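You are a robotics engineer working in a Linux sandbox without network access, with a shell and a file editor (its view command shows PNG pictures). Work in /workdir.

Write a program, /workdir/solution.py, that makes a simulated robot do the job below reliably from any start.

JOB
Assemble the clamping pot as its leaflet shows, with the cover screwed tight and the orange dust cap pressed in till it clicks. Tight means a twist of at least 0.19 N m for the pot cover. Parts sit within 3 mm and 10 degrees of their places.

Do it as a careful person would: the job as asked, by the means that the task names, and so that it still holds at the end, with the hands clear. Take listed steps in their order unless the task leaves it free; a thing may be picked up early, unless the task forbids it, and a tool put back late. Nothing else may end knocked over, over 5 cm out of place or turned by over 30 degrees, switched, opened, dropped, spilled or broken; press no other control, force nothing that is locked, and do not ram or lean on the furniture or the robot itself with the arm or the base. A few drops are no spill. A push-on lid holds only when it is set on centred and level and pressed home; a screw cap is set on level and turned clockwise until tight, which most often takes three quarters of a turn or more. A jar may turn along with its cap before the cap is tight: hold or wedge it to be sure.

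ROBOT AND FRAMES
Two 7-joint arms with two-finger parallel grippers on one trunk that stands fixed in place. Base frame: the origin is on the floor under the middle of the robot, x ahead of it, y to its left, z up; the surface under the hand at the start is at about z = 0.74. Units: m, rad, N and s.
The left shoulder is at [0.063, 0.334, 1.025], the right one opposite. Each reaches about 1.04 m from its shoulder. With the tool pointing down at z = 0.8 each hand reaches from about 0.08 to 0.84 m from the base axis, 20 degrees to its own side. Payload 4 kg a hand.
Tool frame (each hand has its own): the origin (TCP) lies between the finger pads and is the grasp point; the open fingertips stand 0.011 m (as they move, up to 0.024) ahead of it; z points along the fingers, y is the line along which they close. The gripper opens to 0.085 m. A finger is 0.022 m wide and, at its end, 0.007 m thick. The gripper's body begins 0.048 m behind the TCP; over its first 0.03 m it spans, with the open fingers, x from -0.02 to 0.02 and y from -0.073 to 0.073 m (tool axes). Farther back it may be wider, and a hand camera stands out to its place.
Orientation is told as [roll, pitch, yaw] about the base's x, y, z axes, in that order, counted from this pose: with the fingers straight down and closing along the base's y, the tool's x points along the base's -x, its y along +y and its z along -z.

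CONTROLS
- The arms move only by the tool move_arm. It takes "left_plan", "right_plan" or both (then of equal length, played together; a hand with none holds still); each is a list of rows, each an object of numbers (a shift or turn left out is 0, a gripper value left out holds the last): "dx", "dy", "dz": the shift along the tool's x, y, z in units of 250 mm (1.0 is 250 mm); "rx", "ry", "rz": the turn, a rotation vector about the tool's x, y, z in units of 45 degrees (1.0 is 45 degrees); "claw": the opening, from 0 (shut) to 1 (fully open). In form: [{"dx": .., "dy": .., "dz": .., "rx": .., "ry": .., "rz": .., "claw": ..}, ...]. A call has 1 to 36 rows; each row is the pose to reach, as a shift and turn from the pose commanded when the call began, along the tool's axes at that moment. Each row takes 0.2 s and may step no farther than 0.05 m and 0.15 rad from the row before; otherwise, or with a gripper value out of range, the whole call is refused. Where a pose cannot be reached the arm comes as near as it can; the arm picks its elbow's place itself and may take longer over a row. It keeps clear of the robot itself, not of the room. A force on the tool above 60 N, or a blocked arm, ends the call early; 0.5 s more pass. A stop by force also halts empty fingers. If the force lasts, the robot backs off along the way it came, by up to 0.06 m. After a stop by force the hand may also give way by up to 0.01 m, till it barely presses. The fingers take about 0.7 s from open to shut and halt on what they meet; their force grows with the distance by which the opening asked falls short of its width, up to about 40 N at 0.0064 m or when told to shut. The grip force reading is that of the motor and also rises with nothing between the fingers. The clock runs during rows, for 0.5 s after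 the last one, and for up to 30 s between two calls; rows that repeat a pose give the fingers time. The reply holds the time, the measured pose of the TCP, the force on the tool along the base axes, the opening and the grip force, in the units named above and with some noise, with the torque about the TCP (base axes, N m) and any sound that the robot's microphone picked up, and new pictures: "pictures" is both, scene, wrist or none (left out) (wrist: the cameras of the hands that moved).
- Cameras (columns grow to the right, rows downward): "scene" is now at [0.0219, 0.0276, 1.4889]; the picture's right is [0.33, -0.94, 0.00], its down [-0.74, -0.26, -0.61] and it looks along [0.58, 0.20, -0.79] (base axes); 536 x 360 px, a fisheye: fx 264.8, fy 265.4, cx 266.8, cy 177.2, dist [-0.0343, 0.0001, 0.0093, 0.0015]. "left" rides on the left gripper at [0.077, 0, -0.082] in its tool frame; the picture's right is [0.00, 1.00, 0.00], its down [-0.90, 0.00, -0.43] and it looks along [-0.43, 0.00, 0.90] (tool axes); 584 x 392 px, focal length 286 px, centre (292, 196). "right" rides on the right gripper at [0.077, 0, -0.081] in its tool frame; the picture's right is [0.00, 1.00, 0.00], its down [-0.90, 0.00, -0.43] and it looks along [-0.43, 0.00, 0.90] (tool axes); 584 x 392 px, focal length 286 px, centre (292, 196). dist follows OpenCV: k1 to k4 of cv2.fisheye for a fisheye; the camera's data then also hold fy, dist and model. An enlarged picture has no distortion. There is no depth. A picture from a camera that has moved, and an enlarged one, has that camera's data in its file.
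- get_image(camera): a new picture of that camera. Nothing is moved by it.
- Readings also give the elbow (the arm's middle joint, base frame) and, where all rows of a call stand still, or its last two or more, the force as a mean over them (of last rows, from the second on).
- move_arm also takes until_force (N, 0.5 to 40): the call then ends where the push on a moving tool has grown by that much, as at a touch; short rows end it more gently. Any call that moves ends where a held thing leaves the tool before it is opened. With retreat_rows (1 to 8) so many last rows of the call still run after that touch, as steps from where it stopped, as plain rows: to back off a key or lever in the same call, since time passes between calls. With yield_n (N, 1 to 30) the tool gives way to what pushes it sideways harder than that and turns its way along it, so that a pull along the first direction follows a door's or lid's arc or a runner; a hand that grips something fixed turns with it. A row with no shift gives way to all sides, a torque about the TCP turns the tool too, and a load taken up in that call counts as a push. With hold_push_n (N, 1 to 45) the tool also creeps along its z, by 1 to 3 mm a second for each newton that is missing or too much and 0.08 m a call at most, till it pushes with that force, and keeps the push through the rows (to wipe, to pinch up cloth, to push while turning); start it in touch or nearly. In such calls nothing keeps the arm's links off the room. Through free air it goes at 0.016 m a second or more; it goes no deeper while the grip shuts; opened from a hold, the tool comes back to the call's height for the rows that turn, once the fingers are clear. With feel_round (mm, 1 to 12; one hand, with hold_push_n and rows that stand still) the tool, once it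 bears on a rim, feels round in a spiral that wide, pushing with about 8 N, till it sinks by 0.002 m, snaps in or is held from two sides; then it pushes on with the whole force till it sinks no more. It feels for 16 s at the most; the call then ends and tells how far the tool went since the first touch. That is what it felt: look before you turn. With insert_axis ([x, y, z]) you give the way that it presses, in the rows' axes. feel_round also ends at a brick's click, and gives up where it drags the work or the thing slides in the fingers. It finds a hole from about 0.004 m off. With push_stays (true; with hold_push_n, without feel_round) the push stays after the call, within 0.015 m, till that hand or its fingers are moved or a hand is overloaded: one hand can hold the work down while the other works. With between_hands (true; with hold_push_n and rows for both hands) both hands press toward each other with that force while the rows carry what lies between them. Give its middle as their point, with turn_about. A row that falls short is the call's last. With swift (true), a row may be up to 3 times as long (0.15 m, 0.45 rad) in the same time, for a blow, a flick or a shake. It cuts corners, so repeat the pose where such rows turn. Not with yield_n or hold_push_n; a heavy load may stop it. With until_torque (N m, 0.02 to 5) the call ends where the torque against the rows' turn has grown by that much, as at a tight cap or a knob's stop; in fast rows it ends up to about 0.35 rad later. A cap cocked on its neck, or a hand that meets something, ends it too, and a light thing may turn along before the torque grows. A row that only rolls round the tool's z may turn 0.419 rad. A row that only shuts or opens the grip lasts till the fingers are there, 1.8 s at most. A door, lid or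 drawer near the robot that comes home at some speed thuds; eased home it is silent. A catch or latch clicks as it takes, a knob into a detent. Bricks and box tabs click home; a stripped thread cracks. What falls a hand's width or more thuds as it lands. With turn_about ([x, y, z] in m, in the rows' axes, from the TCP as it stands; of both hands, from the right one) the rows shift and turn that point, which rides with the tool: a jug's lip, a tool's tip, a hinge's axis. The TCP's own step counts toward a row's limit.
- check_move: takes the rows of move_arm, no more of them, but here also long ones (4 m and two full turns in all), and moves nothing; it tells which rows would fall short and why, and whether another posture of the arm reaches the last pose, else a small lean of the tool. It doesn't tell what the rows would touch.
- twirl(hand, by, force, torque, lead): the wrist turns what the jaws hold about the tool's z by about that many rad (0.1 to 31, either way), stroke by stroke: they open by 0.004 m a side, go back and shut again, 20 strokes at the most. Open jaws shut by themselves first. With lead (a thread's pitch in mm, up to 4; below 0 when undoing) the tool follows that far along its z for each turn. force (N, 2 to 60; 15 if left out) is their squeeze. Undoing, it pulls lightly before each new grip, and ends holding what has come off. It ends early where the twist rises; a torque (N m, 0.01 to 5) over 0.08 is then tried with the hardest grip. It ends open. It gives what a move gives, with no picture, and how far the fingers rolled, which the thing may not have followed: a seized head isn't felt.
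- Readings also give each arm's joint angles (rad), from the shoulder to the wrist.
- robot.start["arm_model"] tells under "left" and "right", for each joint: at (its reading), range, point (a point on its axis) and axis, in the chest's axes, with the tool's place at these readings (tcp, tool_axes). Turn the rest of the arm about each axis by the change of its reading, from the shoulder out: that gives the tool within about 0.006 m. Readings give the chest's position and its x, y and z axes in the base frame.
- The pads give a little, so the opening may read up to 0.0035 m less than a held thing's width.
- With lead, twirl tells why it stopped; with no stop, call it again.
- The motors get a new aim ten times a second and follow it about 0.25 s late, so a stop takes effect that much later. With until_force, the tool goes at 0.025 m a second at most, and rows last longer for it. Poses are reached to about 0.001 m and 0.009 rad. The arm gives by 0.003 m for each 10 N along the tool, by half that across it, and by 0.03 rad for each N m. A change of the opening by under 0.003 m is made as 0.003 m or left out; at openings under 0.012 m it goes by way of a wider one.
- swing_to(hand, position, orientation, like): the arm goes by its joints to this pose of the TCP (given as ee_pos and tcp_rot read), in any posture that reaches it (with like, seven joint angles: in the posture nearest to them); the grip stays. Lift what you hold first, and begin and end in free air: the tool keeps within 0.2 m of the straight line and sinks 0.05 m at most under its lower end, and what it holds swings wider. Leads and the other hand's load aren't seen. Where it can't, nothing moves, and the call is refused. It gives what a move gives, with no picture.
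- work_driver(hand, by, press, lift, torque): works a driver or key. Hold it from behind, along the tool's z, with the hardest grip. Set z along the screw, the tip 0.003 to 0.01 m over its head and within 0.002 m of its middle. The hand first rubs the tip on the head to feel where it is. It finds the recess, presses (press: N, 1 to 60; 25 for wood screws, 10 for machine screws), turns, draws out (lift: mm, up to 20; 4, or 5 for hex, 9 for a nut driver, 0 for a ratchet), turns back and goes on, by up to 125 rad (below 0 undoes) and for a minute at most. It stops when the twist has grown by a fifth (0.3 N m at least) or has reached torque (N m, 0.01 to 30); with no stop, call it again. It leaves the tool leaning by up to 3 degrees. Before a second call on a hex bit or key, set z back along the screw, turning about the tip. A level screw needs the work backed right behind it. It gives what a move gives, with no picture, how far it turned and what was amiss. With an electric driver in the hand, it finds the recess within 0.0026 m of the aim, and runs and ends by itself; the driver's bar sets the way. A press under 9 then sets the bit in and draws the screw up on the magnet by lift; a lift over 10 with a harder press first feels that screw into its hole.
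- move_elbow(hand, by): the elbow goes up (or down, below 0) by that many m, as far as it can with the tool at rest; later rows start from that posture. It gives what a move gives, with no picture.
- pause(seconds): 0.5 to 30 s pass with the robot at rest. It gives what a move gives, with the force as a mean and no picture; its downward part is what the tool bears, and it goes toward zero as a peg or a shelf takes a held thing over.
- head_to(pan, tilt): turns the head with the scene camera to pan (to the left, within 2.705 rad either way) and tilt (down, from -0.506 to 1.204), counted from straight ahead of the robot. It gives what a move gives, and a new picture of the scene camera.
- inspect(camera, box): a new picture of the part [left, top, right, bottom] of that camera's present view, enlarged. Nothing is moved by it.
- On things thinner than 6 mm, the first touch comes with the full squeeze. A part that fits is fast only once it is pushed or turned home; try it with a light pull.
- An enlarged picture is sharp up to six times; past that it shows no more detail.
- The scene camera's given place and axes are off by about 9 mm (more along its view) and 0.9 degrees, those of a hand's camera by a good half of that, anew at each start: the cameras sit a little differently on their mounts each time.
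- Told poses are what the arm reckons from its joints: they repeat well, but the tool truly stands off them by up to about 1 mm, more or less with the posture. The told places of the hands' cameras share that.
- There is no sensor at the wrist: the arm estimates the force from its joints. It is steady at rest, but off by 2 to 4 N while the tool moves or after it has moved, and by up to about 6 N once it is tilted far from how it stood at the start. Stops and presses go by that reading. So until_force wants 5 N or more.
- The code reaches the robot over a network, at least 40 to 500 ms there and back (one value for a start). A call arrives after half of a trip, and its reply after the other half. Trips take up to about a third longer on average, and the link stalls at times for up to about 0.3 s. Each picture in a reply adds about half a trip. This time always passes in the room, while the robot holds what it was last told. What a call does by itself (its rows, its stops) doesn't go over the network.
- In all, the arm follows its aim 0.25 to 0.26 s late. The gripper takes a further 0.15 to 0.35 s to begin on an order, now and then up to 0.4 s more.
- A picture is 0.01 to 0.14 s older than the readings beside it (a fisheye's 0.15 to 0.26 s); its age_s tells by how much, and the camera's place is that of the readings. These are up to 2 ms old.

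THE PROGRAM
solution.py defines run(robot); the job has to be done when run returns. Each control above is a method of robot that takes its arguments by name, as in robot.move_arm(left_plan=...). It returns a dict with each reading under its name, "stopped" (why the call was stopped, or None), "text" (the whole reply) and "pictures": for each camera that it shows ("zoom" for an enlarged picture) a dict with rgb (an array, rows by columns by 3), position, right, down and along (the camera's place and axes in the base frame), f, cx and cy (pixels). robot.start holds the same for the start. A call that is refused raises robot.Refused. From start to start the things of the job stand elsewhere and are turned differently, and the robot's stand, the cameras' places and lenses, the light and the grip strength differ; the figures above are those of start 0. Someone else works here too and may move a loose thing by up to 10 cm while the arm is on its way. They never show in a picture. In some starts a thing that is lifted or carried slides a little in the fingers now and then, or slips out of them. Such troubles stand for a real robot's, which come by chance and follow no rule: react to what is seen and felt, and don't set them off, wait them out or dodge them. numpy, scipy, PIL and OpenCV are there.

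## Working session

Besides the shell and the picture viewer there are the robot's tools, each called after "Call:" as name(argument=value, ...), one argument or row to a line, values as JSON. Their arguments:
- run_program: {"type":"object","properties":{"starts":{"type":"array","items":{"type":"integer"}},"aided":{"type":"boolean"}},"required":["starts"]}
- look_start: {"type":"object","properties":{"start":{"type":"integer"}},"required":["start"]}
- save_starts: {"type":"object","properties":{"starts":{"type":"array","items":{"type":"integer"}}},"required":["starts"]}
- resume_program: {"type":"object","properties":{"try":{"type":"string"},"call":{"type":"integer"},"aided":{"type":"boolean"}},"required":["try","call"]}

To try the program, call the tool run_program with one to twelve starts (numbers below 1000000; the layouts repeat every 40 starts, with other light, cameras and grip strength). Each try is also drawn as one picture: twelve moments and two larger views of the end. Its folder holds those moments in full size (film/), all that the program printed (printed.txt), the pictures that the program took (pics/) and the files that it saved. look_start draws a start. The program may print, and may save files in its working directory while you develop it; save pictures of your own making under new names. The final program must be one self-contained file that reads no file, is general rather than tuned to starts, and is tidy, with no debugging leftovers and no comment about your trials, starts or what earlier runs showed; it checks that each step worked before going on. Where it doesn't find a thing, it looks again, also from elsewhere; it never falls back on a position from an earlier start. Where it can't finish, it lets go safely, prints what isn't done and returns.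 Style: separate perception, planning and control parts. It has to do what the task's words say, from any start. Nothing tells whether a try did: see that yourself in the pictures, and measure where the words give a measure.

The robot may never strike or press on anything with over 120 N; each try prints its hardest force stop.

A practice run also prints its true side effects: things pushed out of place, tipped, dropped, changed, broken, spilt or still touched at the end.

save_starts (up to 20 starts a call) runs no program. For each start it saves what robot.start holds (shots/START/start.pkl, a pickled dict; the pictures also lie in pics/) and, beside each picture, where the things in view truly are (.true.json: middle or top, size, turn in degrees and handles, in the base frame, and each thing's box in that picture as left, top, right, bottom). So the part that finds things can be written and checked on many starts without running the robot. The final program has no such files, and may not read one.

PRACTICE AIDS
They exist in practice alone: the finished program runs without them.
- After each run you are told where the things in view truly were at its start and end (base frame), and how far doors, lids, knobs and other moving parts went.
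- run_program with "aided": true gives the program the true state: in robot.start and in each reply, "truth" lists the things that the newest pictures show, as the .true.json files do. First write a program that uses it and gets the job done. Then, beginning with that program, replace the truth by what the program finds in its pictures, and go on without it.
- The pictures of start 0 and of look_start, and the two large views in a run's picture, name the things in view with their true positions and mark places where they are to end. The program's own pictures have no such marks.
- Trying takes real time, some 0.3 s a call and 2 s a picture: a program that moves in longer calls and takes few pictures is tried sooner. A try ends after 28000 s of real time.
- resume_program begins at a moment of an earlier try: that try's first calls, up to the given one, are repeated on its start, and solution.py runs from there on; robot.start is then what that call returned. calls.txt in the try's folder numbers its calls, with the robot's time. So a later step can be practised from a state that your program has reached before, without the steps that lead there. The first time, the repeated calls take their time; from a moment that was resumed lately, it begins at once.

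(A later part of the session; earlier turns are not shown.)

```bash
cd /workdir && ls && wc -l src/*.py && cat src/25_finding.py
```

```text
build.sh
cal_r0.pkl
dev
dist.py
exp.sh
fit1.py
fitlib.py
lib2.py
lib_explore.py
logm.py
mont.py
pics
runs
shots
solution.py
src
start0
v
     7 src/00_header.py
   107 src/10_geometry.py
   187 src/15_kit.py
   258 src/20_vision.py
   443 src/25_finding.py
   475 src/30_planning.py
   150 src/40_control.py
   478 src/50_job.py
  2105 total
# ======================================================================================
# Perception: finding the board and the parts
# ======================================================================================


def find_board(view):
    """The rough pose of the base, from the blue board in a picture of the head camera."""
    top = TopView(view, BOARD_TOP, 4 * MM, bounds=((0.1, -1.0), (1.3, 1.0)))
    blue = (has_colour(top.rgb, BLUE) & top.valid).astype(np.uint8)
    outline = largest_patch(top, cv2.morphologyEx(blue, cv2.MORPH_OPEN, np.ones((3, 3))))
    if outline is None:
        return None
    middle, sides, degrees = cv2.minAreaRect(outline)
    if not np.allclose(sorted(sides), 2 * np.array(BOARD_SLAB.half), atol=0.04):
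        return None
    axes = turn(UP * wrap(np.radians(degrees + 90 * (sides[0] > sides[1])), np.pi))
    return Pose([*middle, BOARD_TOP] - axes @ [*BOARD_SLAB.at, 0], axes)


def find_leaflet(view, base):
    """Steps that cover the leaflet, which leans back behind the board, in the base's axes."""
    top = TopView(view, TABLE_TOP, 4 * MM, bounds=(base.p[:2] + (0.08, -0.6), base.p[:2] + (0.3, 0.3)))
    paper = (has_colour(top.rgb, GREY) & top.valid & (top.rgb.min(-1) > 110)).astype(np.uint8)
    outline = largest_patch(top, cv2.morphologyEx(paper, cv2.MORPH_CLOSE, np.ones((5, 5))))
    if outline is None or np.ptp(outline[:, 1]) < 0.15:
        return []
    foremost = [(outline[outline[:, 1] == y, 0].min(), y, 0.0) for y in np.unique(outline[:, 1])]
    front = base.local(foremost)

    def on_line(yaw):
        beyond = front @ heading(yaw)
        return front[abs(beyond - np.median(beyond)) < 5 * MM]

    yaw = max(np.arange(-0.6, 0.6, 0.02), key=lambda yaw: len(on_line(yaw)))
    foot = on_line(yaw) @ turn(UP * yaw)
    half = 0.05, LEAFLET_WIDTH - np.ptp(foot[:, 1]) / 2
    middle = np.array([foot[:, 0].mean() + half[0], foot[:, 1].min() + np.ptp(foot[:, 1]) / 2, 0])
    return [
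        Prism(0.0, LEAFLET_HEIGHT * (k + 1) / 5, 0.0, half, (turn(UP * yaw) @ (middle + [0.024 * k, 0, 0]))[:2], yaw)
        for k in range(5)
    ]


def largest_patch(top, mask):
    """The outline (x, y) of the largest patch of a mask, or None."""
    outlines = cv2.findContours(mask, cv2.RETR_EXTERNAL, cv2.CHAIN_APPROX_NONE)[0]
    if not outlines:
        return None
    columns, rows = max(outlines, key=cv2.contourArea)[:, 0].T
    return top.points[rows, columns, :2].astype(np.float32)


def gains_by_board(view, rough):
    """The colour gains for a view of the base, from the board round it."""
    top = TopView(view, BOARD_TOP, 2 * MM)
    distance = np.linalg.norm(top.points - rough.p, axis=-1)
    return colour_gains(top.rgb[top.valid & (distance > 0.085) & (distance < 0.11)], BOARD_COLOUR)


def find_base(view, rough):
    """The pose of the base as one close view shows it, or None."""
    top = TopView(view, BOARD_TOP + 22 * MM, MM)
    score = top.ring_likeness([32 * MM], 1.2 * MM) * top.mean(has_colour(top.rgb, GREY), 35 * MM, 50 * MM)
    bosses = [view.along_ray(point, point[2] + depth * MM)
              for point, depth in product(top.peaks(score, 0.25, 0.03, most=2), (0, -12, 12))]
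    spread = [5 * MM, 5 * MM, 0.01, 0.015, 0.015, 0.05]
    fits = [fit_pose([view], BASE, Pose(boss - UP * 22 * MM, rough.R), spread, 4 * MM) for boss in bosses]
    pose, quality = max(fits, key=lambda fit: fit[1], default=(None, 0))
    return pose if quality > 0.6 else None


def calibrate(views, poses):
    """Finds how a hand's camera sits askew on its mount, from views of the base taken all round.

    `poses` are the poses of the base that the single views show. Returns the correction of
    the camera, the pose of the base, and the share of its edges that the views then confirm.
    """
    guess = Pose(np.mean([pose.p for pose in poses], axis=0), turn(UP * poses[0].yaw)).at_height(BOARD_TOP)
    spread = [5 * MM, 5 * MM, 0.01, 0.01, 0.01, 0.01, 0.03, 0.03, 0.1]

    def unpack(values):
        return Pose(values[:3], turn(values[3:6])), guess @ Pose([*values[6:8], 0], turn(UP * values[8]))

    def misses(values):
        skew, base = unpack(values)
        return np.concatenate([found.misses((found.view.camera @ skew).inverse() @ base) for found in matches])

    values = np.zeros(9)
    for reach, tolerance in [(0.5, 20), (0.5, 2), (2, 0.7), (1, 0.3), (0.5, 0.2)]:
        matches = [match(view, BASE, pose, reach * MM) for view, pose in zip(views, poses)]
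        values = solve(misses, values, spread, tolerance * MM)
        skew, base = unpack(values)
        if tolerance < 10:
            poses = [view.camera @ (view.camera @ skew).inverse() @ base for view in views]
    return skew, base, np.mean([agreement(view, BASE, pose) for view, pose in zip(views, poses)])


class Sighting:
    """A part, and where it was last seen or put."""

    def __init__(self, part, pose, quality=1.0):
        self.part, self.pose, self.quality = part, pose, quality

    def solids(self):
        return [prism.placed(self.pose) for prism in self.part.body]

    @property
    def lies(self):
        return self.part in FALLEN_TILTS and self.pose.tilt > np.pi / 4


class Bench:
    """What is known about the work place: its fixed things, the loose parts and the fitted ones.

    `clutter` stands for foreign things round the part in work, `misses` for grips that came to nothing,
    `blanks` for places where a close look didn't bear out a sighting.
    """

    def __init__(self, base, walls):
        self.base, self.walls = base, walls
        self.loose, self.fitted, self.clutter, self.misses, self.blanks = [], [], [], [], []

    def with_moved(self, seen, there):
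        """The bench as it would be with one loose part elsewhere."""
        bench = Bench(self.base, self.walls)
        bench.loose, bench.fitted = [other for other in self.loose if other is not seen] + [there], self.fitted
        return bench

    def riders(self, seen):
        """The loose parts that lie on a disc, except balls that are in the cage's pockets already."""
        pockets = [seen.pose @ seat for seat in BALL_SEATS] if seen.part is CAGE else []
        return [
            other for other in self.loose
            if other is not seen and not seen.part.small and gap(other.pose.p, seen.pose.p) < seen.part.radius
            and not (other.part is BALL and any(sits_in(other, pocket) for pocket in pockets))
        ]

    def neighbours(self, seen):
        """The loose parts that may be in the way of a grip on a part, nearest first."""
        room = {other: gap(other.pose.p, seen.pose.p) - other.part.radius - seen.part.radius for other in self.loose}
        return sorted((other for other in self.loose if other is not seen and room[other] < 0.025), key=room.get)

    def misses_like(self, tool):
        """How many grips with the tool at about this pose came to nothing."""
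        return sum(gap(tool.p, miss.p) < 0.02 and abs(tool.R[:, 1] @ miss.R[:, 1]) > 0.8 for miss in self.misses)

    def blanks_at(self, point):
        """How many close looks at about this place didn't bear out a sighting."""
        return sum(gap(point, blank) < 5 * MM for blank in self.blanks)

    def remove(self, seen):
        """Forgets a loose part that is taken away, with all that it carries."""
        self.loose = [other for other in self.loose if gap(other.pose.p, seen.pose.p) > 0.9 * seen.part.radius]

    def note_fitted(self, seen, seat):
        """Counts a loose part as fitted, level in its seat."""
        axes = turn(UP * seen.pose.yaw) if seen.part is CAGE else seat.R
        self.loose.remove(seen)
        self.fitted.append(Sighting(seen.part, Pose(seen.pose.p, axes).at_height(seat.p[2])))

    def solids(self, without=None, clutter=True):
        fixed = placed(BOARD.body + BASE.body + self.walls, self.base) + (self.clutter if clutter else [])
        return fixed + [prism for seen in self.loose + self.fitted if seen is not without for prism in seen.solids()]

    def support(self, points, part):
        """The height of the surface that would bear a part with its middle over these points."""
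        discs = [seen for seen in self.loose + self.fitted if not seen.part.small and seen.part is not part]
        bearers = [(BOARD, self.base), (BASE, self.base)] + [(seen.part, seen.pose) for seen in discs if part.small]
        level = np.full(np.shape(points)[:-1], TABLE_TOP)
        for shape, pose in bearers:
            tops = [np.where(solid.aside(points) < 0, solid.high, 0) for solid in placed(shape.body, pose)]
            surface = np.max(tops, axis=0)
            for hollow in placed(shape.hollows, pose) if part.small else []:
                surface = np.where(hollow.aside(points) < -3.5 * MM, hollow.low, surface)
            level = np.maximum(level, surface)
        return level

    def resting(self, view, point, part, axes=np.eye(3), above=0.0):
        """The pose of a part at rest whose middle, or a point `above` it, is seen at `point`."""
        levels = np.arange(TABLE_TOP + 0.1, TABLE_TOP - 2 * MM, -MM)
        ray = np.array([view.along_ray(point, z) for z in levels + part.stance(axes) + above])
        first = np.argmax(self.support(ray, part) > levels - 0.5 * MM)
        return Pose(ray[first] - UP * above, axes)

    def update(self, view, level=BOARD_TOP):
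        """Replaces what was known about the loose parts in a view by what it shows."""
        self.loose = [seen for seen in self.loose if not view.shows(seen.pose.p, seen.part.radius + 0.012)]
        shown = []
        for finder in (find_discs, find_springs, find_balls):
            for seen in finder(view, self, level):
                refuted = seen.quality < 0.7 and self.blanks_at(seen.pose.p) > 1
                if refuted or any(same_thing(view, seen, other) for other in shown):
                    continue
                shown.append(seen)
                if not any(other.part is seen.part and same_thing(view, seen, other) for other in self.fitted):
                    self.loose = [other for other in self.loose if not same_thing(view, seen, other)] + [seen]
        return [seen for seen in shown if seen in self.loose]


def placed(prisms, pose):
    return [prism.placed(pose) for prism in prisms]


def same_thing(view, seen, other):
    """Whether two sightings are alike in size and lie on one line of sight."""
    smaller, larger = sorted((seen.part.radius, other.part.radius))
    apart = gap(view.along_ray(seen.pose.p, other.pose.p[2]), other.pose.p)
    return larger < 1.5 * smaller and apart < 1.4 * smaller


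# For each disc: the height of its face, the circles on it, its colour, where that shows (mm), and the least fit.
DISC_LOOKS = {
    CAGE: (5.5, [28.4, 12], BRASS, (13, 27), 0.6),
    PISTON: (2.5, [28.4], GREY, (13, 26), 0.75),
    COVER: (35, [25, 10.2], GREY, (12, 23), 0.6),
    CAP: (0, [15], ORANGE, (0, 12), 0.6),
}


def find_discs(view, bench, level):
    """Finds the cage, the piston, the cover and the dust cap by their round edges."""
    found = find_fallen_cap(view, bench, level)
    for part, (face, radii, colour, band, least) in DISC_LOOKS.items():
        top = TopView(view, level + part.half_height + face * MM, 0.8 * MM)
        tinted = top.mean(has_colour(top.rgb, colour), *np.multiply(band, MM)) > (0.15 if part is CAGE else 0.7)
        score = top.ring_likeness(np.multiply(radii, MM), 1.5 * MM) * tinted
        for point in top.peaks(score, 0.2, part.radius, most=3):
            guess = Pose(point - UP * face * MM, cage_axes(top, point) if part is CAGE else None)
            pose, quality = fit_leaning([view], part, guess, [6 * MM, 6 * MM, 8 * MM], 4 * MM)
            if quality > least and view.shows(pose.p, part.radius / 2):
                found.append(Sighting(part, pose, quality))
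    return sorted(found, key=lambda seen: (seen.part is not CAGE, -seen.quality))


def cage_axes(top, middle):
    """How the cage with its middle here is turned, by where its three pockets are."""
    pockets = top.ring_likeness([6.8 * MM], MM)
    turns = [turn(UP * yaw) for yaw in np.arange(0, 2 * np.pi / 3, 0.04)]
    places = np.array([[middle + axes @ seat.p for seat in BALL_SEATS] for axes in turns])
    return turns[np.argmax(top.read(pockets, places).sum(1))]


CAP_ATTITUDES = [np.eye(3)] + [tipped(tilt, k * np.pi / 15) for tilt, k in product(FALLEN_TILTS[CAP], range(30))]


def find_fallen_cap(view, bench, level):
    """Finds the dust cap lying on its side, by the shape of an orange patch and then by its edges."""
    top, orange = TopView(view, level + 14 * MM, MM), has_colour(view.rgb, ORANGE)
    for point in top.peaks(top.mean(has_colour(top.rgb, ORANGE), 0, 17 * MM), 0.45, 0.03, most=1):
        spread = [MM, MM, MM, 0.05, 0.05, 0.1]
        pose, quality, overlap = fit_patch(view, bench, CAP, orange, point, CAP_ATTITUDES, 6, spread)
        seen = Sighting(CAP, pose, quality)
        if seen.lies and quality > 0.4 and overlap > 0.8 and view.shows(pose.p, CAP.radius):
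            return [seen]
    return []


SPRING_ATTITUDES = [np.eye(3)] + [tipped(np.pi / 2, k * np.pi / 12) for k in range(12)]
LEANING_ATTITUDES = [tipped(tilt, k * np.pi / 8) for tilt, k in product((0.5, 0.75, 1.0, 1.25), range(16))]


def find_springs(view, bench, level):
    """Finds the springs, standing, lying or leaning, by the shape of the yellow patches."""
    _, labels = cv2.connectedComponents(view.yellow)
    cut_off = np.r_[labels[0], labels[-1], labels[:, 0], labels[:, -1]]
    yellow = view.yellow & ~np.isin(labels, cut_off)
    for seen in bench.loose + bench.fitted:
        if seen.part is CAGE:
            yellow[view.silhouette(seen.pose.apply(CAGE.surface), MM) > 0] = 0
    found = []
    for _ in range(10):
        _, labels, stats, middles = cv2.connectedComponentsWithStats(yellow)
        if len(stats) < 2:
            break
        patch = 1 + np.argmax(stats[1:, cv2.CC_STAT_AREA])
        point = view.ground_point(middles[patch], level + 0.01)
        if stats[patch, cv2.CC_STAT_AREA] < (6 * MM * view.scale(point)) ** 2:
            break
        fit_among = partial(fit_patch, view, bench, SPRING, yellow, point)
        pose, quality, overlap = fit_among(SPRING_ATTITUDES, 1, [3 * MM, 3 * MM, MM, 0.03, 0.03, 0.2])
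        if quality < 0.55 and gap(view.camera.p, point) < 0.06:
            leaning = fit_among(LEANING_ATTITUDES, 6, [2 * MM, 2 * MM, MM, 0.15, 0.15, 0.2])
            if leaning[0].tilt > 0.4 and leaning[1] > quality + 0.3:
                pose, quality, overlap = leaning
        if overlap + quality > 0.6:
            found.append(Sighting(SPRING, pose, quality))
            yellow[view.silhouette(pose.apply(SPRING.surface), MM) > 0] = 0
        else:
            yellow[labels == patch] = 0
    return found


def centre_on_head(view, pose):
    """Places a standing spring by its head alone, as the shade of a pocket hides its foot."""
    return fit_pose([view], SPRING_HEAD, pose, [3 * MM, 3 * MM, 0, 0, 0, 0], 2.5 * MM)[0]


def fit_patch(view, bench, part, mask, point, attitudes, most, spread):
    """Fits a part to the patch of a mask at a point, from the attitudes that cover it best.

    Returns the pose, the quality of the fit and the overlap with the patch.
    """
    guesses = [slide(view, bench, part, mask, bench.resting(view, point, part, axes)) for axes in attitudes]
    guesses = sorted(guesses, key=lambda pair: -pair[1])[:most]
    fits = [(*fit_pose([view], part, guess, spread, 1.5 * MM), overlap) for guess, overlap in guesses]
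    return max(fits, key=lambda fit: fit[1] + 2 * fit[2])


def slide(view, bench, part, mask, pose):
    """Slides a part's silhouette to where it best covers a mask; returns pose and overlap."""
    body, halo = (np.max([view.silhouette(pose.apply(rims), by) for rims in part.rims], axis=0) for by in (0, 2 * MM))
    bore = part is SPRING and np.logical_and(*(view.silhouette(pose.apply(circle(3.5, z)[0]), 0) for z in (-11, 11)))
    middle, reach = tuple(np.round(view.project(pose.p))), int((part.radius + 0.01) * view.scale(pose.p))
    pattern = cv2.getRectSubPix(np.float32(2.0 * body - halo - 2.0 * bore), (2 * reach + 1,) * 2, middle)
    window = cv2.getRectSubPix(np.float32(mask), (4 * reach + 1,) * 2, middle)
    _, overlap, _, corner = cv2.minMaxLoc(cv2.matchTemplate(window, pattern, cv2.TM_CCORR))
    point = view.ground_point(view.project(pose.p) + corner - reach, pose.p[2])
    return bench.resting(view, point, part, pose.R), overlap / max(np.sum(pattern > 0), 1)


def find_balls(view, bench, level):
    """Finds the balls: a glint in the middle of a grey, round patch."""
    top = TopView(view, level + BALL.radius, 0.5 * MM)
    whiteness = top.rgb.min(-1)
    glint = top.mean(whiteness, 0, 1.1 * MM)
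    around = cv2.dilate(glint, np.uint8(abs(abs(top.spots(4 * MM)) - 3.9 * MM) < 0.3 * MM))
    rounded = cv2.dilate(top.ring_likeness([4.6 * MM, 6 * MM], 0.5 * MM), np.ones((7, 7))) > 0.33
    grey = (top.mean(has_colour(top.rgb, GREY), 1.5 * MM, 3.2 * MM) > 0.85) & (glint > 120)
    pins = bench.base.apply(np.c_[PINS, [11.4, 11.4]] * MM)
    found = []
    for point in top.peaks((glint - around) / (glint + 30) * rounded * grey, 0.17, 8 * MM):
        if all(gap(view.along_ray(point, pin[2]), pin) > 4 * MM for pin in pins):
            guess = bench.resting(view, point, BALL)
            pose, quality = fit_pose([view], BALL, guess, [2 * MM, 2 * MM, 0, 0, 0, 0], 1.5 * MM)
            if quality > 0.35:
                found.append(Sighting(BALL, bench.resting(view, pose.p, BALL), quality))
    return found


def centre_ball(view, middle, along, across):
    """Shifts a ball by up to two vectors, either way, to where its contour shows best; returns place and contrast."""
    steps = np.linspace(-1, 1, 33)
    places = np.array([middle + a * along + b * across for a, b in product(steps, steps)])
    facing = circle(1, 0)[0] @ turn(arc_between(UP, unit(view.camera.p - middle))).T
    inner, outer = (sample(view.bright, view.project(places[:, None] + radius * facing)) for radius in (5.4, 6.5))
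    contrast = np.tanh(np.linalg.norm(inner - outer, axis=-1) / 30).mean(1)
    return places[contrast.argmax()], float(contrast.max())


def find_tucked_ball(view, bench, point):
    """Finds a ball in the shade near a point, in a view from low down: a grey glint in a dark disc."""
    size = view.scale(point) * MM
    tones = cv2.GaussianBlur(view.bright, (0, 0), 1.2 * size)
    whiteness = tones.min(-1)
    peaks = (whiteness == cv2.dilate(whiteness, np.ones((int(6 * size),) * 2))) & (np.ptp(tones, axis=-1) < 22)
    ring, found = circle(8.5, 0)[:1, :, :2] / MM * size, []
    for row, column in np.argwhere(peaks):
        glint = whiteness[row, column] - np.percentile(sample(whiteness, ring + [column, row]), 80)
        middle = view.ground_point([column, row], TABLE_TOP + BALL.radius)
        if glint > 20 and gap(middle, point) < 0.09:
            ahead = heading(bearing(middle - view.camera.p))
            middle, contrast = centre_ball(view, middle, 10 * MM * ahead, 4 * MM * cross(UP, ahead))
            if contrast > 0.55 and bench.support(middle, BALL) == TABLE_TOP and view.shows(middle, BALL.radius):
                found.append(Sighting(BALL, Pose(middle), contrast))
    return max(found, key=lambda seen: seen.quality, default=None)


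def find_clutter(view, bench, seen):
    """Boxes that fence off the red and the bright grey things on the table round a part."""
    bounds = seen.pose.p[:2] - seen.part.radius - 0.04, seen.pose.p[:2] + seen.part.radius + 0.04
    top = TopView(view, TABLE_TOP + 12 * MM, MM, bounds)
    foreign = top.valid & (has_colour(top.rgb, RED) | has_colour(top.rgb, GREY) & (top.rgb.min(-1) > 130))
    for solid in bench.solids(clutter=False):
        foreign &= solid.aside(top.points) > 3 * MM
    points, boxes = top.points[cv2.morphologyEx(np.uint8(foreign), cv2.MORPH_OPEN, np.ones((4, 4))) > 0], []
    while len(points) and len(boxes) < 5:
        nearest = points[np.argmin(np.linalg.norm((points - seen.pose.p)[:, :2], axis=1))]
        away = bearing(nearest - seen.pose.p)
        middle = nearest + 0.01 * heading(away)
        boxes.append(Prism(TABLE_TOP, TABLE_TOP + 22 * MM, 0.0, (0.01, 0.015), middle[:2], away))
        points = points[boxes[-1].aside(points) > 2 * MM]
    return boxes


def measure(from_above, close_up, bench, seen):
    """Refines a sighting from two directions. A part that is all but level on its support is made so."""
    part, views = seen.part, [from_above, close_up]
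    spread = [3 * MM, 3 * MM, 4 * MM]
    if part.small:
        tilt = 0.15 if part is SPRING else 0.0
        pose, _ = fit_pose(views, part, seen.pose, [*spread, tilt, tilt, 0.1], 2.5 * MM)
    else:
        pose, _ = fit_leaning(views, part, seen.pose, spread, 2.5 * MM)
    axis = -pose.axis if pose.axis[2] < 0 else pose.axis
    level = unit(axis * [1, 1, 0]) if seen.lies else UP
    flat = Pose(pose.p, turn(arc_between(axis, level)) @ pose.R)
    flat = flat.at_height(float(bench.support(pose.p, part)) + part.stance(flat.R))
    if np.linalg.norm(axis - level) < (0.12 if part.small else 0.07) and abs(flat.p[2] - pose.p[2]) < 3 * MM:
        pose, _ = fit_pose(views, part, flat, [2 * MM, 2 * MM, 0, 0, 0, 0.1], MM)
    near, quality = fit_pose([close_up], part, pose, [MM, MM, 0, 0, 0, 0], MM)
    return Sighting(part, Pose((pose.p + near.p) / 2, pose.R), quality)


def measure_in_hand(view, part, tool, held):
    """Where a part sits in the fingers, given where it was gripped; also returns the fit's quality."""
    gripped = tool @ held
    if part is BALL:
        middle, contrast = centre_ball(view, gripped.p, 5 * MM * tool.R[:, 0], 2.5 * MM * tool.R[:, 1])
        return Pose(tool.local(middle), held.R), contrast

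    def best_fit(guesses, spread, reach):
        fits = [fit_pose([view], part, guess, spread, reach, tool.R) for guess in guesses]
        return max(fits, key=lambda fit: fit[1] - 20 * np.linalg.norm(fit[0].p - gripped.p))

    beside = [gripped.shifted(tool.R[:, :2] @ corner * 1.2 * MM) for corner in CORNERS]
    pose, quality = best_fit([gripped] + beside, [0.7 * MM, 0.7 * MM, 0.1 * MM, 0, 0, 0], 1.5 * MM)
    if quality < 0.75:
        sunk = [Pose(gripped.p - UP * depth * MM, turn(tilt * tool.R[:, 1]) @ gripped.R)
                for depth, tilt in product((0, 4, 8), (0, 0.3, -0.3))]
        slid, better = best_fit(sunk, [1.2 * MM, 1.2 * MM, 4 * MM, 0, 0.15, 0], 3 * MM)
        if better > quality + 0.2:
            pose, quality = slid, better
    return tool.inverse() @ pose, quality


def height_over(view, part, seat):
    """How high a part stands over its seat, from a slanting view; None if it isn't seen there."""
    spread = [0.3 * MM, 0.3 * MM, 4 * MM, 0.05, 0.05, 0]
    fits = [fit_pose([view], part, seat.raised(by * MM), spread, 2.5 * MM) for by in (0, 4)]
    pose, quality = max(fits, key=lambda fit: fit[1])
    return pose.p[2] - seat.p[2] if quality > 0.4 else None


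def between_pads(held):
    """A pose in the tool's axes as the closing pads leave it: centred and square between them."""
    square = turn(arc_between(held.axis, unit(held.axis * [1, 0, 1])))
    return Pose(held.p * [1, 0, 1], square @ held.R)


def sits_in(seen, seat):
    """Whether a part seen from above is in a seat."""
    askew = abs(wrap(seen.pose.yaw - seat.yaw, 2 * np.pi / 3)) if seen.part is CAGE else 0.0
    return gap(seen.pose.p, seat.p) < 2.6 * MM and seen.pose.tilt < 0.12 and askew < 0.14
```

```bash
cd /workdir && cat src/50_job.py
```

```text
# ======================================================================================
# The job
# ======================================================================================

# Where the hands' cameras look for parts, in the base's axes: first over the board, then round it.
NEAR_SPOTS = [(0.06, -0.2), (-0.11, -0.2), (-0.03, 0.0), (-0.11, 0.23), (0.07, 0.23)]
FAR_SPOTS = [(0.17, 0.2), (0.05, 0.4), (-0.12, 0.4), (-0.2, 0.2), (-0.2, -0.1), (-0.05, -0.36), (0.12, -0.05)]
# Where they look, from low down and in which direction, for a ball that has rolled under something.
LOW_SPOTS = [(0.19, 0.24, 0), (0.19, 0.17, 0.3), (0.2, 0.3, -0.5), (0.2, 0.1, 0.5), (0.2, 0.22, 0.4), (0.22, 0.37, 0)]
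SAFE_HEIGHT = TABLE_TOP + 0.09
TIGHT_TORQUE = 0.35


class Job:
    """Assembles the pot step by step, checking each step by touch and by eye."""

    def __init__(self, robot):
        self.robot = robot
        self.arms = [Arm(robot, "right"), Arm(robot, "left")]
        self.arm, self.bench = self.arms[0], None
        self.load, self.pot_unchecked = None, False

    # ---- Getting about

    def use(self, arm):
        """Makes an arm the working one; the other goes out of the way."""
        if arm is not self.arm:
            self.withdraw()
            self.arm = arm

    def withdraw(self):
        if not self.arm.parked:
            if self.bench:
                self.travel(self.arm.rest, FULL_OPENING)
            self.arm.park()

    def outline(self, width):
        """Points on the working hand and on what it holds."""
        points = hand_points(round(width, 3), round(width, 3))
        return points if self.load is None else np.vstack([points, self.load.pose.apply(self.load.part.surface)])

    def travel(self, goal, width=None):
        """Takes the working hand to a pose over the top of everything known."""
        arm, solids = self.arm, self.bench.solids()
        points = np.vstack([self.outline(arm.width), self.outline(width or arm.width)])
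        step, above = (0.025, 0.012) if self.load or gap(arm.aim.p, goal.p) < 0.1 else (0.038, 0.05)
        arm.follow(plan_route(arm.reach, solids, arm.aim, goal, points, step, above), width)

    # ---- Looking

    def view(self, point, field, distance, yaw=None, slant=0.25, pitch=0.25):
        """Takes the working hand's camera over a point and returns its picture."""
        yaw = self.arm.reach.azimuth(point) + np.pi if yaw is None else yaw
        tool = plan_view(self.arm, self.bench.solids(), point, distance, yaw, slant, pitch)
        if tool is None:
            raise Setback(f"the {self.arm.side} camera can't be brought over {np.round(point, 2)}")
        self.travel(tool, FULL_OPENING)
        return self.arm.look(point, field)

    def nearest_arm(self, point):
        return min(self.arms, key=lambda arm: gap(arm.reach.shoulder, point) + 0.04 * arm.parked)

    def survey(self, point):
        """Takes a wide look at the loose parts round a point."""
        self.use(self.nearest_arm(point))
        view = self.view(np.r_[point[:2], BOARD_TOP], 0.40, 0.35, yaw=np.pi)
        self.bench.update(view)
        return view

    def look_down(self, point, part):
        """Takes a close look from above; returns it with the parts of a kind that it shows.

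        Where looks from straight above came to nothing, it looks aslant.
        """
        aslant = 0.15 * min(self.bench.blanks_at(point), 2)
        view = self.view(point, 0.18, 0.2 + part.half_height, pitch=0.25 - aslant)
        fresh = self.bench.update(view, point[2] - part.half_height)
        return view, sorted((seen for seen in fresh if seen.part is part), key=lambda seen: gap(seen.pose.p, point))

    def look_under(self, point, yaw):
        """Looks from low down for a ball that is hidden from above, and returns it or None."""
        plan = plan_low_view(self.arms, self.bench.solids(), point, yaw)
        if plan is None:
            return None
        self.use(plan[0])
        self.travel(plan[1], FULL_OPENING)
        seen = find_tucked_ball(self.arm.look(point, 0.2), self.bench, point)
        return seen and find_tucked_ball(self.arm.look(seen.pose.p, 0.09), self.bench, seen.pose.p)

    def search(self, part):
        """The loose parts of a kind, looked for all over the bench if none is known."""
        base = self.bench.base
        spots = [base.apply([*spot, 0]) for spot in NEAR_SPOTS + FAR_SPOTS]
        low_spots = [(base.apply([x, y, 0]), base.yaw + yaw) for x, y, yaw in LOW_SPOTS if part is BALL]
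        while not any(seen.part is part for seen in self.bench.loose):
            if spots:
                with suppress(Setback):
                    self.survey(spots.pop(0))
            elif low_spots:
                self.uncover(*low_spots.pop(0))
            else:
                raise Unfinished(f"no loose {part.name} is to be found")
        return [seen for seen in self.bench.loose if seen.part is part]

    # ---- Getting ready

    def prepare(self):
        """Finds the board, sets both hands' cameras right on the base and looks over the parts."""
        for arm in self.arms:
            arm.park()
        for pan, tilt in [(-0.1, 0.85), (0.3, 0.85), (-0.5, 0.85), (0.0, 0.6), (0.0, 1.1), (0.8, 0.8), (-0.9, 0.8)]:
            picture = self.robot.head_to(pan=pan, tilt=tilt)["pictures"]["scene"]
            scene = View(picture, colour_gains(picture["rgb"]))
            rough = find_board(scene)
            if rough:
                break
        else:
            raise Unfinished("the board is not to be found")
        self.bench = Bench(rough, find_leaflet(scene, rough))
        bases, views = [], []
        for arm in self.arms:
            bases.append(self.attempt(lambda: self.calibrate(arm)))
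            self.bench.base = Pose(bases[0].p, self.bench.base.R)
            arm.offset = bases[-1].p - bases[0].p
            arm.aim = arm.pose
            for spot in NEAR_SPOTS:
                if (spot[1] > 0) == (arm.side == "left"):
                    views.append(self.attempt(lambda: self.survey(self.bench.base.apply([*spot, 0]))))
        self.bench.base, _ = fit_pose(views, BOARD, self.bench.base, [0, 0, 0, 0, 0, 0.03], 6 * MM)

    def calibrate(self, arm):
        """Corrects an arm's camera and returns where that arm finds the base."""
        self.use(arm)
        arm.skew, views, poses = Pose(), [], []
        boss = self.bench.base.p + UP * 22 * MM
        arm.gains = arm.gains * gains_by_board(self.view(boss, 0.4, 0.28), self.bench.base)
        for field, distance, twist, slant, pitch in [(0.3, 0.28, 0, 0.25, 0.25), (0.2, 0.2, 0, 0.25, 0.25),
                                                     (0.18, 0.19, -1.9, 0.45, 0), (0.18, 0.18, 0, 0.45, 0),
                                                     (0.18, 0.19, 1.9, 0.45, 0)]:
            view = self.view(boss, field, distance, arm.reach.azimuth(boss) + np.pi + twist, slant, pitch)
            pose = find_base(view, self.bench.base)
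            if pose:
                boss = boss if views else view.along_ray(pose.p + UP * 22 * MM, boss[2])
                views.append(view)
                poses.append(pose)
        if len(views) < 4:
            raise Setback("the base is not seen clearly")
        arm.skew, base, quality = calibrate(views, poses)
        if quality < 0.6:
            raise Setback("the views of the base disagree")
        return base

    # ---- Moving one part

    def bring(self, part, seat):
        """Makes one move towards a loose part's being in a seat."""
        known = sorted(self.search(part), key=lambda seen: (seen.lies, gap(seen.pose.p, seat.p)))
        moves = (plan_next_move(self.bench, self.arms, seen, seat) for seen in known)
        move = next(filter(None, moves), None)
        seen = move.seen if move and move.seen.part is part else known[0]
        self.use(move.arm if move else self.nearest_arm(seen.pose.p))
        from_above, found = self.look_down(seen.pose.p, part)
        if not found:
            self.bench.loose = [other for other in self.bench.loose if other is not seen]
            self.bench.blanks.append(seen.pose.p)
            self.survey(seen.pose.p)
            raise Setback(f"the {part.name} is no longer where it was")
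        if gap(found[0].pose.p, seen.pose.p) > 0.03:
            from_above, found = self.look_down(found[0].pose.p, part)
        seen = found[0] if found else seen
        self.bench.clutter = find_clutter(from_above, self.bench, seen)
        move = self.close_in(seen, seat, from_above)
        if move.opening:
            self.take(move)
            self.put(move)
        else:
            self.push(move)

    def close_in(self, seen, seat, from_above):
        """Hovers over the part to be moved next until a look from there confirms the plan."""
        move = None
        for _ in range(4):
            move = move or plan_next_move(self.bench, self.arms, seen, seat)
            if move is None and self.bench.clutter:
                self.bench.clutter = []
                continue
            if move is None:
                raise Setback(f"there is no way to take the {seen.part.name}")
            if move.arm is not self.arm:
                self.use(move.arm)
                from_above = self.view(move.seen.pose.p, 0.18, 0.2 + move.seen.part.half_height)
            part, points = move.seen.part, hand_points(move.opening, move.opening)
            self.travel(raised_clear(self.bench.solids(), move.pick, points, 0.02, 0.04), move.opening)
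            close_up = self.arm.look(move.seen.pose.p + UP * 0.6 * part.half_height, 0.045 + 3 * part.radius)
            measured = measure(from_above, close_up, self.bench, move.seen)
            half_hidden = self.bench.misses_like(move.pick) > 1 and gap(measured.pose.p, move.seen.pose.p) < 2 * MM
            if measured.quality < (0.1 if half_hidden else 0.35):
                self.bench.misses.append(move.pick)
                raise Setback(f"the {part.name} doesn't look as it did from above")
            move.seen.pose = measured.pose
            earlier, move = move, move.replan()
            move = move and move._replace(final=earlier.final)
            if move and angle_between(move.pick.R, earlier.pick.R) < 0.4 and gap(move.pick.p, earlier.pick.p) < 0.012:
                return move
        raise Setback(f"no steady plan to take the {seen.part.name}")

    def uncover(self, point, yaw):
        """If a ball lies under a fold of cloth near a point, sweeps it out with the fold and lays that back."""
        seen = self.look_under(point, yaw)
        plan = seen and plan_uncovering(self.bench, self.arms, seen.pose.p, yaw)
        if not plan:
            return
        arm, (pinch, *way) = plan
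        self.use(arm)
        self.travel(pinch.raised(0.06), CLOTH_OPENING)
        with suppress(Setback):
            arm.feel_to(pinch.p[2], 3 * MM, 8)
            arm.shut_slowly()
            for pose in way:
                if arm.play(between(arm.reach, arm.aim, pose, 4 * MM), until_force=12):
                    break
        arm.set_fingers(CLOTH_OPENING / 2)
        arm.rise(0.05)
        if not self.look_down(seen.pose.p - 0.035 * heading(yaw), BALL)[1]:
            raise Setback("the ball doesn't show in front of the cloth")

    def descend(self, move):
        """Brings the fingers, opened for a move, down beside its part."""
        arm, part, tool = self.arm, move.seen.part, move.pick
        above = raised_clear(self.bench.solids(), tool, hand_points(move.opening, part.grip), 8 * MM, 0.008)
        self.bench.misses.append(move.pick)
        arm.go(above.at_height(arm.aim.p[2]), width=move.opening)
        arm.go(above)
        arm.home_in(above)
        arm.feel_to(tool.p[2], 2 * MM, 7)
        if arm.pose.p[2] > tool.p[2] + 2 * MM:
            raise Setback(f"the fingers met something over the {part.name}")

    def push(self, move):
        """Slowly pushes the part of a move ahead of the shut fingertips."""
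        arm = self.arm
        self.descend(move)
        blocked = arm.play(between(arm.reach, arm.aim, move.place, 3 * MM), until_force=10)
        move.seen.pose = move.goal.shifted((arm.pose.p - move.place.p) * [1, 1, 0])
        if blocked:
            raise Setback(f"the {move.seen.part.name} can't be pushed on")
        arm.rise(0.03)

    def take(self, move):
        """Grips the part of a move and lifts it clear."""
        arm, part = self.arm, move.seen.part
        self.descend(move)
        arm.set_fingers(0.0)
        closed_to, held = arm.width, between_pads(arm.pose.inverse() @ move.seen.pose)
        if abs(closed_to - part.grip) > 3 * MM:
            arm.set_fingers(move.opening)
            raise Setback(f"the fingers closed to {closed_to / MM:.0f} mm on the {part.name}")
        self.bench.remove(move.seen)
        self.bench.misses = []
        self.load = Sighting(part, held)
        self.lift(0.015)

    def lift(self, by):
        """Lifts the load, but lets it go if it holds fast."""
        part = self.load.part
        if self.arm.feel_to(self.arm.aim.p[2] + by, 4 * MM, 12):
            self.let_go()
            raise Setback(f"the {part.name} holds fast")

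    def put(self, move):
        """Carries the held part to the goal of a move and lets it go there."""
        part = self.load.part
        self.pot_unchecked |= move.final
        for _ in range(3):
            place = self.hover_over(move.goal, move.place)
            if self.lower_to(place, feel_round=move.final and part is not BALL) or not move.final:
                break
            self.lift(0.012)
        else:
            raise Setback(f"the {part.name} doesn't go into its place")
        self.let_go()

    def hover_over(self, goal, place):
        """Holds the load just over its goal, as it now sits in the fingers; returns where the tool must go."""
        arm, part, solids = self.arm, self.load.part, self.bench.solids()
        place = tool_for(goal, place, self.load.pose, part)
        self.travel(raised_clear(solids, place, self.outline(part.grip), 0.014, 0.008))
        for _ in range(3):
            if arm.width < part.grip - 4 * MM:
                raise Setback(f"the {part.name} slipped out of the fingers")
            view = arm.look((arm.pose @ self.load.pose).p + UP * 0.5 * part.half_height, 0.035 + 3 * part.radius)
            held, quality = measure_in_hand(view, part, arm.pose, self.load.pose)
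            slid = np.linalg.norm(held.p - self.load.pose.p) + 0.02 * angle_between(held.R, self.load.pose.R)
            if quality > 0.35:
                self.load.pose = held
            place = tool_for(goal, place, self.load.pose, part)
            above = raised_clear(solids, place, self.outline(part.grip), 0.008, 0.005)
            if slid < 1.5 * MM or quality <= 0.35:
                break
            self.travel(above.raised(0.003))
        arm.home_in(above)
        return place

    def lower_to(self, place, feel_round):
        """Lowers the load until it rests. Returns whether it got as deep as it should."""
        arm, part, z = self.arm, self.load.part, place.p[2]
        if arm.aim.p[2] > z + 0.02 and not arm.feel_to(z + 0.0125, 3 * MM, 7):
            arm.home_in(place.raised(0.0125))
        beyond = 0.0 if part is BALL else 3 * MM
        arm.feel_to(z - beyond, 1.2 * MM, 6)
        if arm.pose.p[2] > z + 2.5 * MM and feel_round:
            arm.play([arm.aim] * 2, hold_push_n=8, feel_round=4)
            arm.aim = arm.pose
            arm.feel_to(z - beyond, 1.2 * MM, 6)
        return arm.pose.p[2] < z + 2.5 * MM

    def let_go(self):
        """Opens the fingers a little and draws them off the part."""
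        arm, part = self.arm, self.load.part
        self.bench.loose.append(Sighting(part, arm.pose @ self.load.pose))
        self.load = None
        arm.set_fingers(parting_width(part))
        arm.rise(0.03, step=0.006)

    def recover(self):
        """After a setback: puts down what is still held, or looks where it fell, and frees the hand."""
        arm = self.arm
        if self.load and arm.width > self.load.part.grip - 4 * MM:
            held = Sighting(self.load.part, arm.pose @ self.load.pose)
            self.lower_to(self.hover_over(plan_put_down(self.bench, arm, held), arm.aim), feel_round=False)
            self.let_go()
        elif self.load:
            self.load = None
            arm.rise(0.03)
            self.survey(arm.pose.p)
        elif not arm.parked and arm.aim.p[2] < SAFE_HEIGHT + 0.03:
            arm.rise(0.04)

    def attempt(self, step, tries=4):
        """Runs a step, and runs it again after a setback."""
        for _ in range(tries):
            try:
                return step()
            except Setback as setback:
                reason = str(setback)
                print(f"Setback: {reason}")
                with suppress(Setback):
                    self.recover()
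                if isinstance(setback, Cramped) and not self.load:
                    with suppress(Setback):
                        self.withdraw()
        raise Unfinished(reason)

    # ---- The steps of the leaflet

    def empty_seats(self, part, seats):
        """Looks into the pot and returns the seats in which no such part sits as it should."""
        self.bench.fitted = [seen for seen in self.bench.fitted if seen.part is not part]
        view, found = self.look_down(np.mean([seat.p for seat in seats], axis=0), part)
        for seen in found:
            if part is SPRING and not seen.lies:
                seen.pose = centre_on_head(view, seen.pose)
        empty = []
        for seat in seats:
            sitting = [seen for seen in found if sits_in(seen, seat)]
            if sitting:
                self.bench.note_fitted(sitting[0], seat)
            else:
                empty.append(seat)
        self.pot_unchecked = False
        return empty

    def fit(self, part, seats, drop=0.0):
        """Fills seats with parts of one kind, each let go from `drop` above its seat."""
        empty, pot = list(seats), self.bench.base.p

        def advance():
            in_pot = any(seen.part is part and gap(seen.pose.p, pot) < 0.035 for seen in self.bench.loose)
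            if in_pot or self.pot_unchecked:
                empty[:] = self.empty_seats(part, seats)
            if empty:
                self.bring(part, empty[0].raised(drop))

        for _ in range(5 * len(seats) + 4):
            self.attempt(advance, tries=8)
            if not empty:
                return
        raise Unfinished(f"the {part.name} doesn't stay in its place")

    def fit_springs(self):
        self.fit(SPRING, [self.bench.base @ seat for seat in SPRING_SEATS])

    def fit_piston(self):
        self.fit(PISTON, [self.bench.base @ PISTON_SEAT])

    def fit_cage(self):
        self.fit(CAGE, [self.bench.base @ CAGE_SEAT])

    def fit_balls(self):
        cage = next(seen.pose for seen in self.bench.fitted if seen.part is CAGE)
        self.fit(BALL, [cage @ seat for seat in BALL_SEATS], drop=5 * MM)

    def screw_on_cover(self):
        self.fit(COVER, [self.bench.base @ COVER_SET_ON])
        self.attempt(self.tighten)

    def stand_over(self, tips, width):
        """Brings the upright hand's fingertips to a point on the pot's axis, from above."""
        self.use(min(self.arms, key=lambda arm: max(gap(arm.reach.shoulder, tips), 0.68) + 0.005 * arm.parked))
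        tool = Pose(tips + UP * tip_ahead(width), attitude(self.arm.reach.azimuth(tips) + np.pi))
        self.travel(tool.raised(0.025), width + 0.014 * (width > 0))
        self.arm.home_in(tool.raised(0.016))
        self.arm.feel_to(tool.p[2], 2 * MM, 7)

    def height_over(self, part, seat):
        """Draws the hand off a part and looks how high that stands over its seat."""
        self.arm.rise(0.03)
        self.arm.set_fingers(FULL_OPENING)
        return height_over(self.arm.look(seat.p + UP * 0.7 * part.half_height, 0.035 + 3 * part.radius), part, seat)

    def tighten(self):
        """Turns the cover, which is set on, until it is tight; a cocked one is turned back."""
        seat, tips = self.bench.base @ COVER_SEAT, self.bench.base.apply(COVER_SET_ON.p + UP * 24 * MM)
        self.stand_over(tips, COVER.grip)
        rolled = self.arm.twirl(36.0, TIGHT_TORQUE)
        self.arm.set_fingers(COVER.grip + 0.014)
        height = self.height_over(COVER, seat)
        if rolled is None:
            raise Setback("the cover doesn't get tight")
        if rolled < 4 * np.pi if height is None else height > 2.5 * MM:
            self.stand_over(tips, COVER.grip)
            self.arm.twirl(-rolled - 1.0, 2 * TIGHT_TORQUE)
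            self.arm.set_fingers(COVER.grip + 0.014)
            raise Setback("the cover jams before it is down")
        next(seen for seen in self.bench.fitted if seen.part is COVER).pose = seat

    def press_in_cap(self):
        for arm in self.arms:
            arm.heard = ""
        self.fit(CAP, [self.bench.base @ CAP_SET_IN])
        self.attempt(self.press)

    def press(self):
        """Presses the dust cap, which is set in, with the shut fingertips until it clicks."""
        seat = self.bench.base @ CAP_SEAT
        self.stand_over(seat.p + UP * (CAP.half_height + 3 * MM), 0.0)
        self.arm.play(between(self.arm.reach, self.arm.aim, self.arm.aim.raised(-0.022), 0.7 * MM), until_force=22)
        self.arm.go(self.arm.aim.at_height(self.arm.pose.p[2] + 3 * MM))
        height = self.height_over(CAP, seat)
        if not any("snap" in arm.heard for arm in self.arms) and (height is None or height > 0.6 * MM):
            raise Setback("the dust cap doesn't click in")

    def finish(self):
        """Leaves nothing in the hands, and the hands clear of the work."""
        with suppress(Setback):
            self.recover()
        with suppress(Setback):
            self.withdraw()


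def run(robot):
    job = Job(robot)
    steps = [
        ("find the base on its board", job.prepare),
        ("put the four springs into the base", job.fit_springs),
        ("put the piston on the post", job.fit_piston),
        ("put the cage on the piston", job.fit_cage),
        ("put the three balls into the cage", job.fit_balls),
        ("screw the cover tight", job.screw_on_cover),
        ("press the dust cap in", job.press_in_cap),
    ]
    try:
        while steps:
            steps[0][1]()
            print(f"Done: {steps.pop(0)[0]}.")
    except (Unfinished, Setback) as reason:
        print(f"Not done: {'; '.join(name for name, _ in steps)} ({reason}).")
    job.finish()
```

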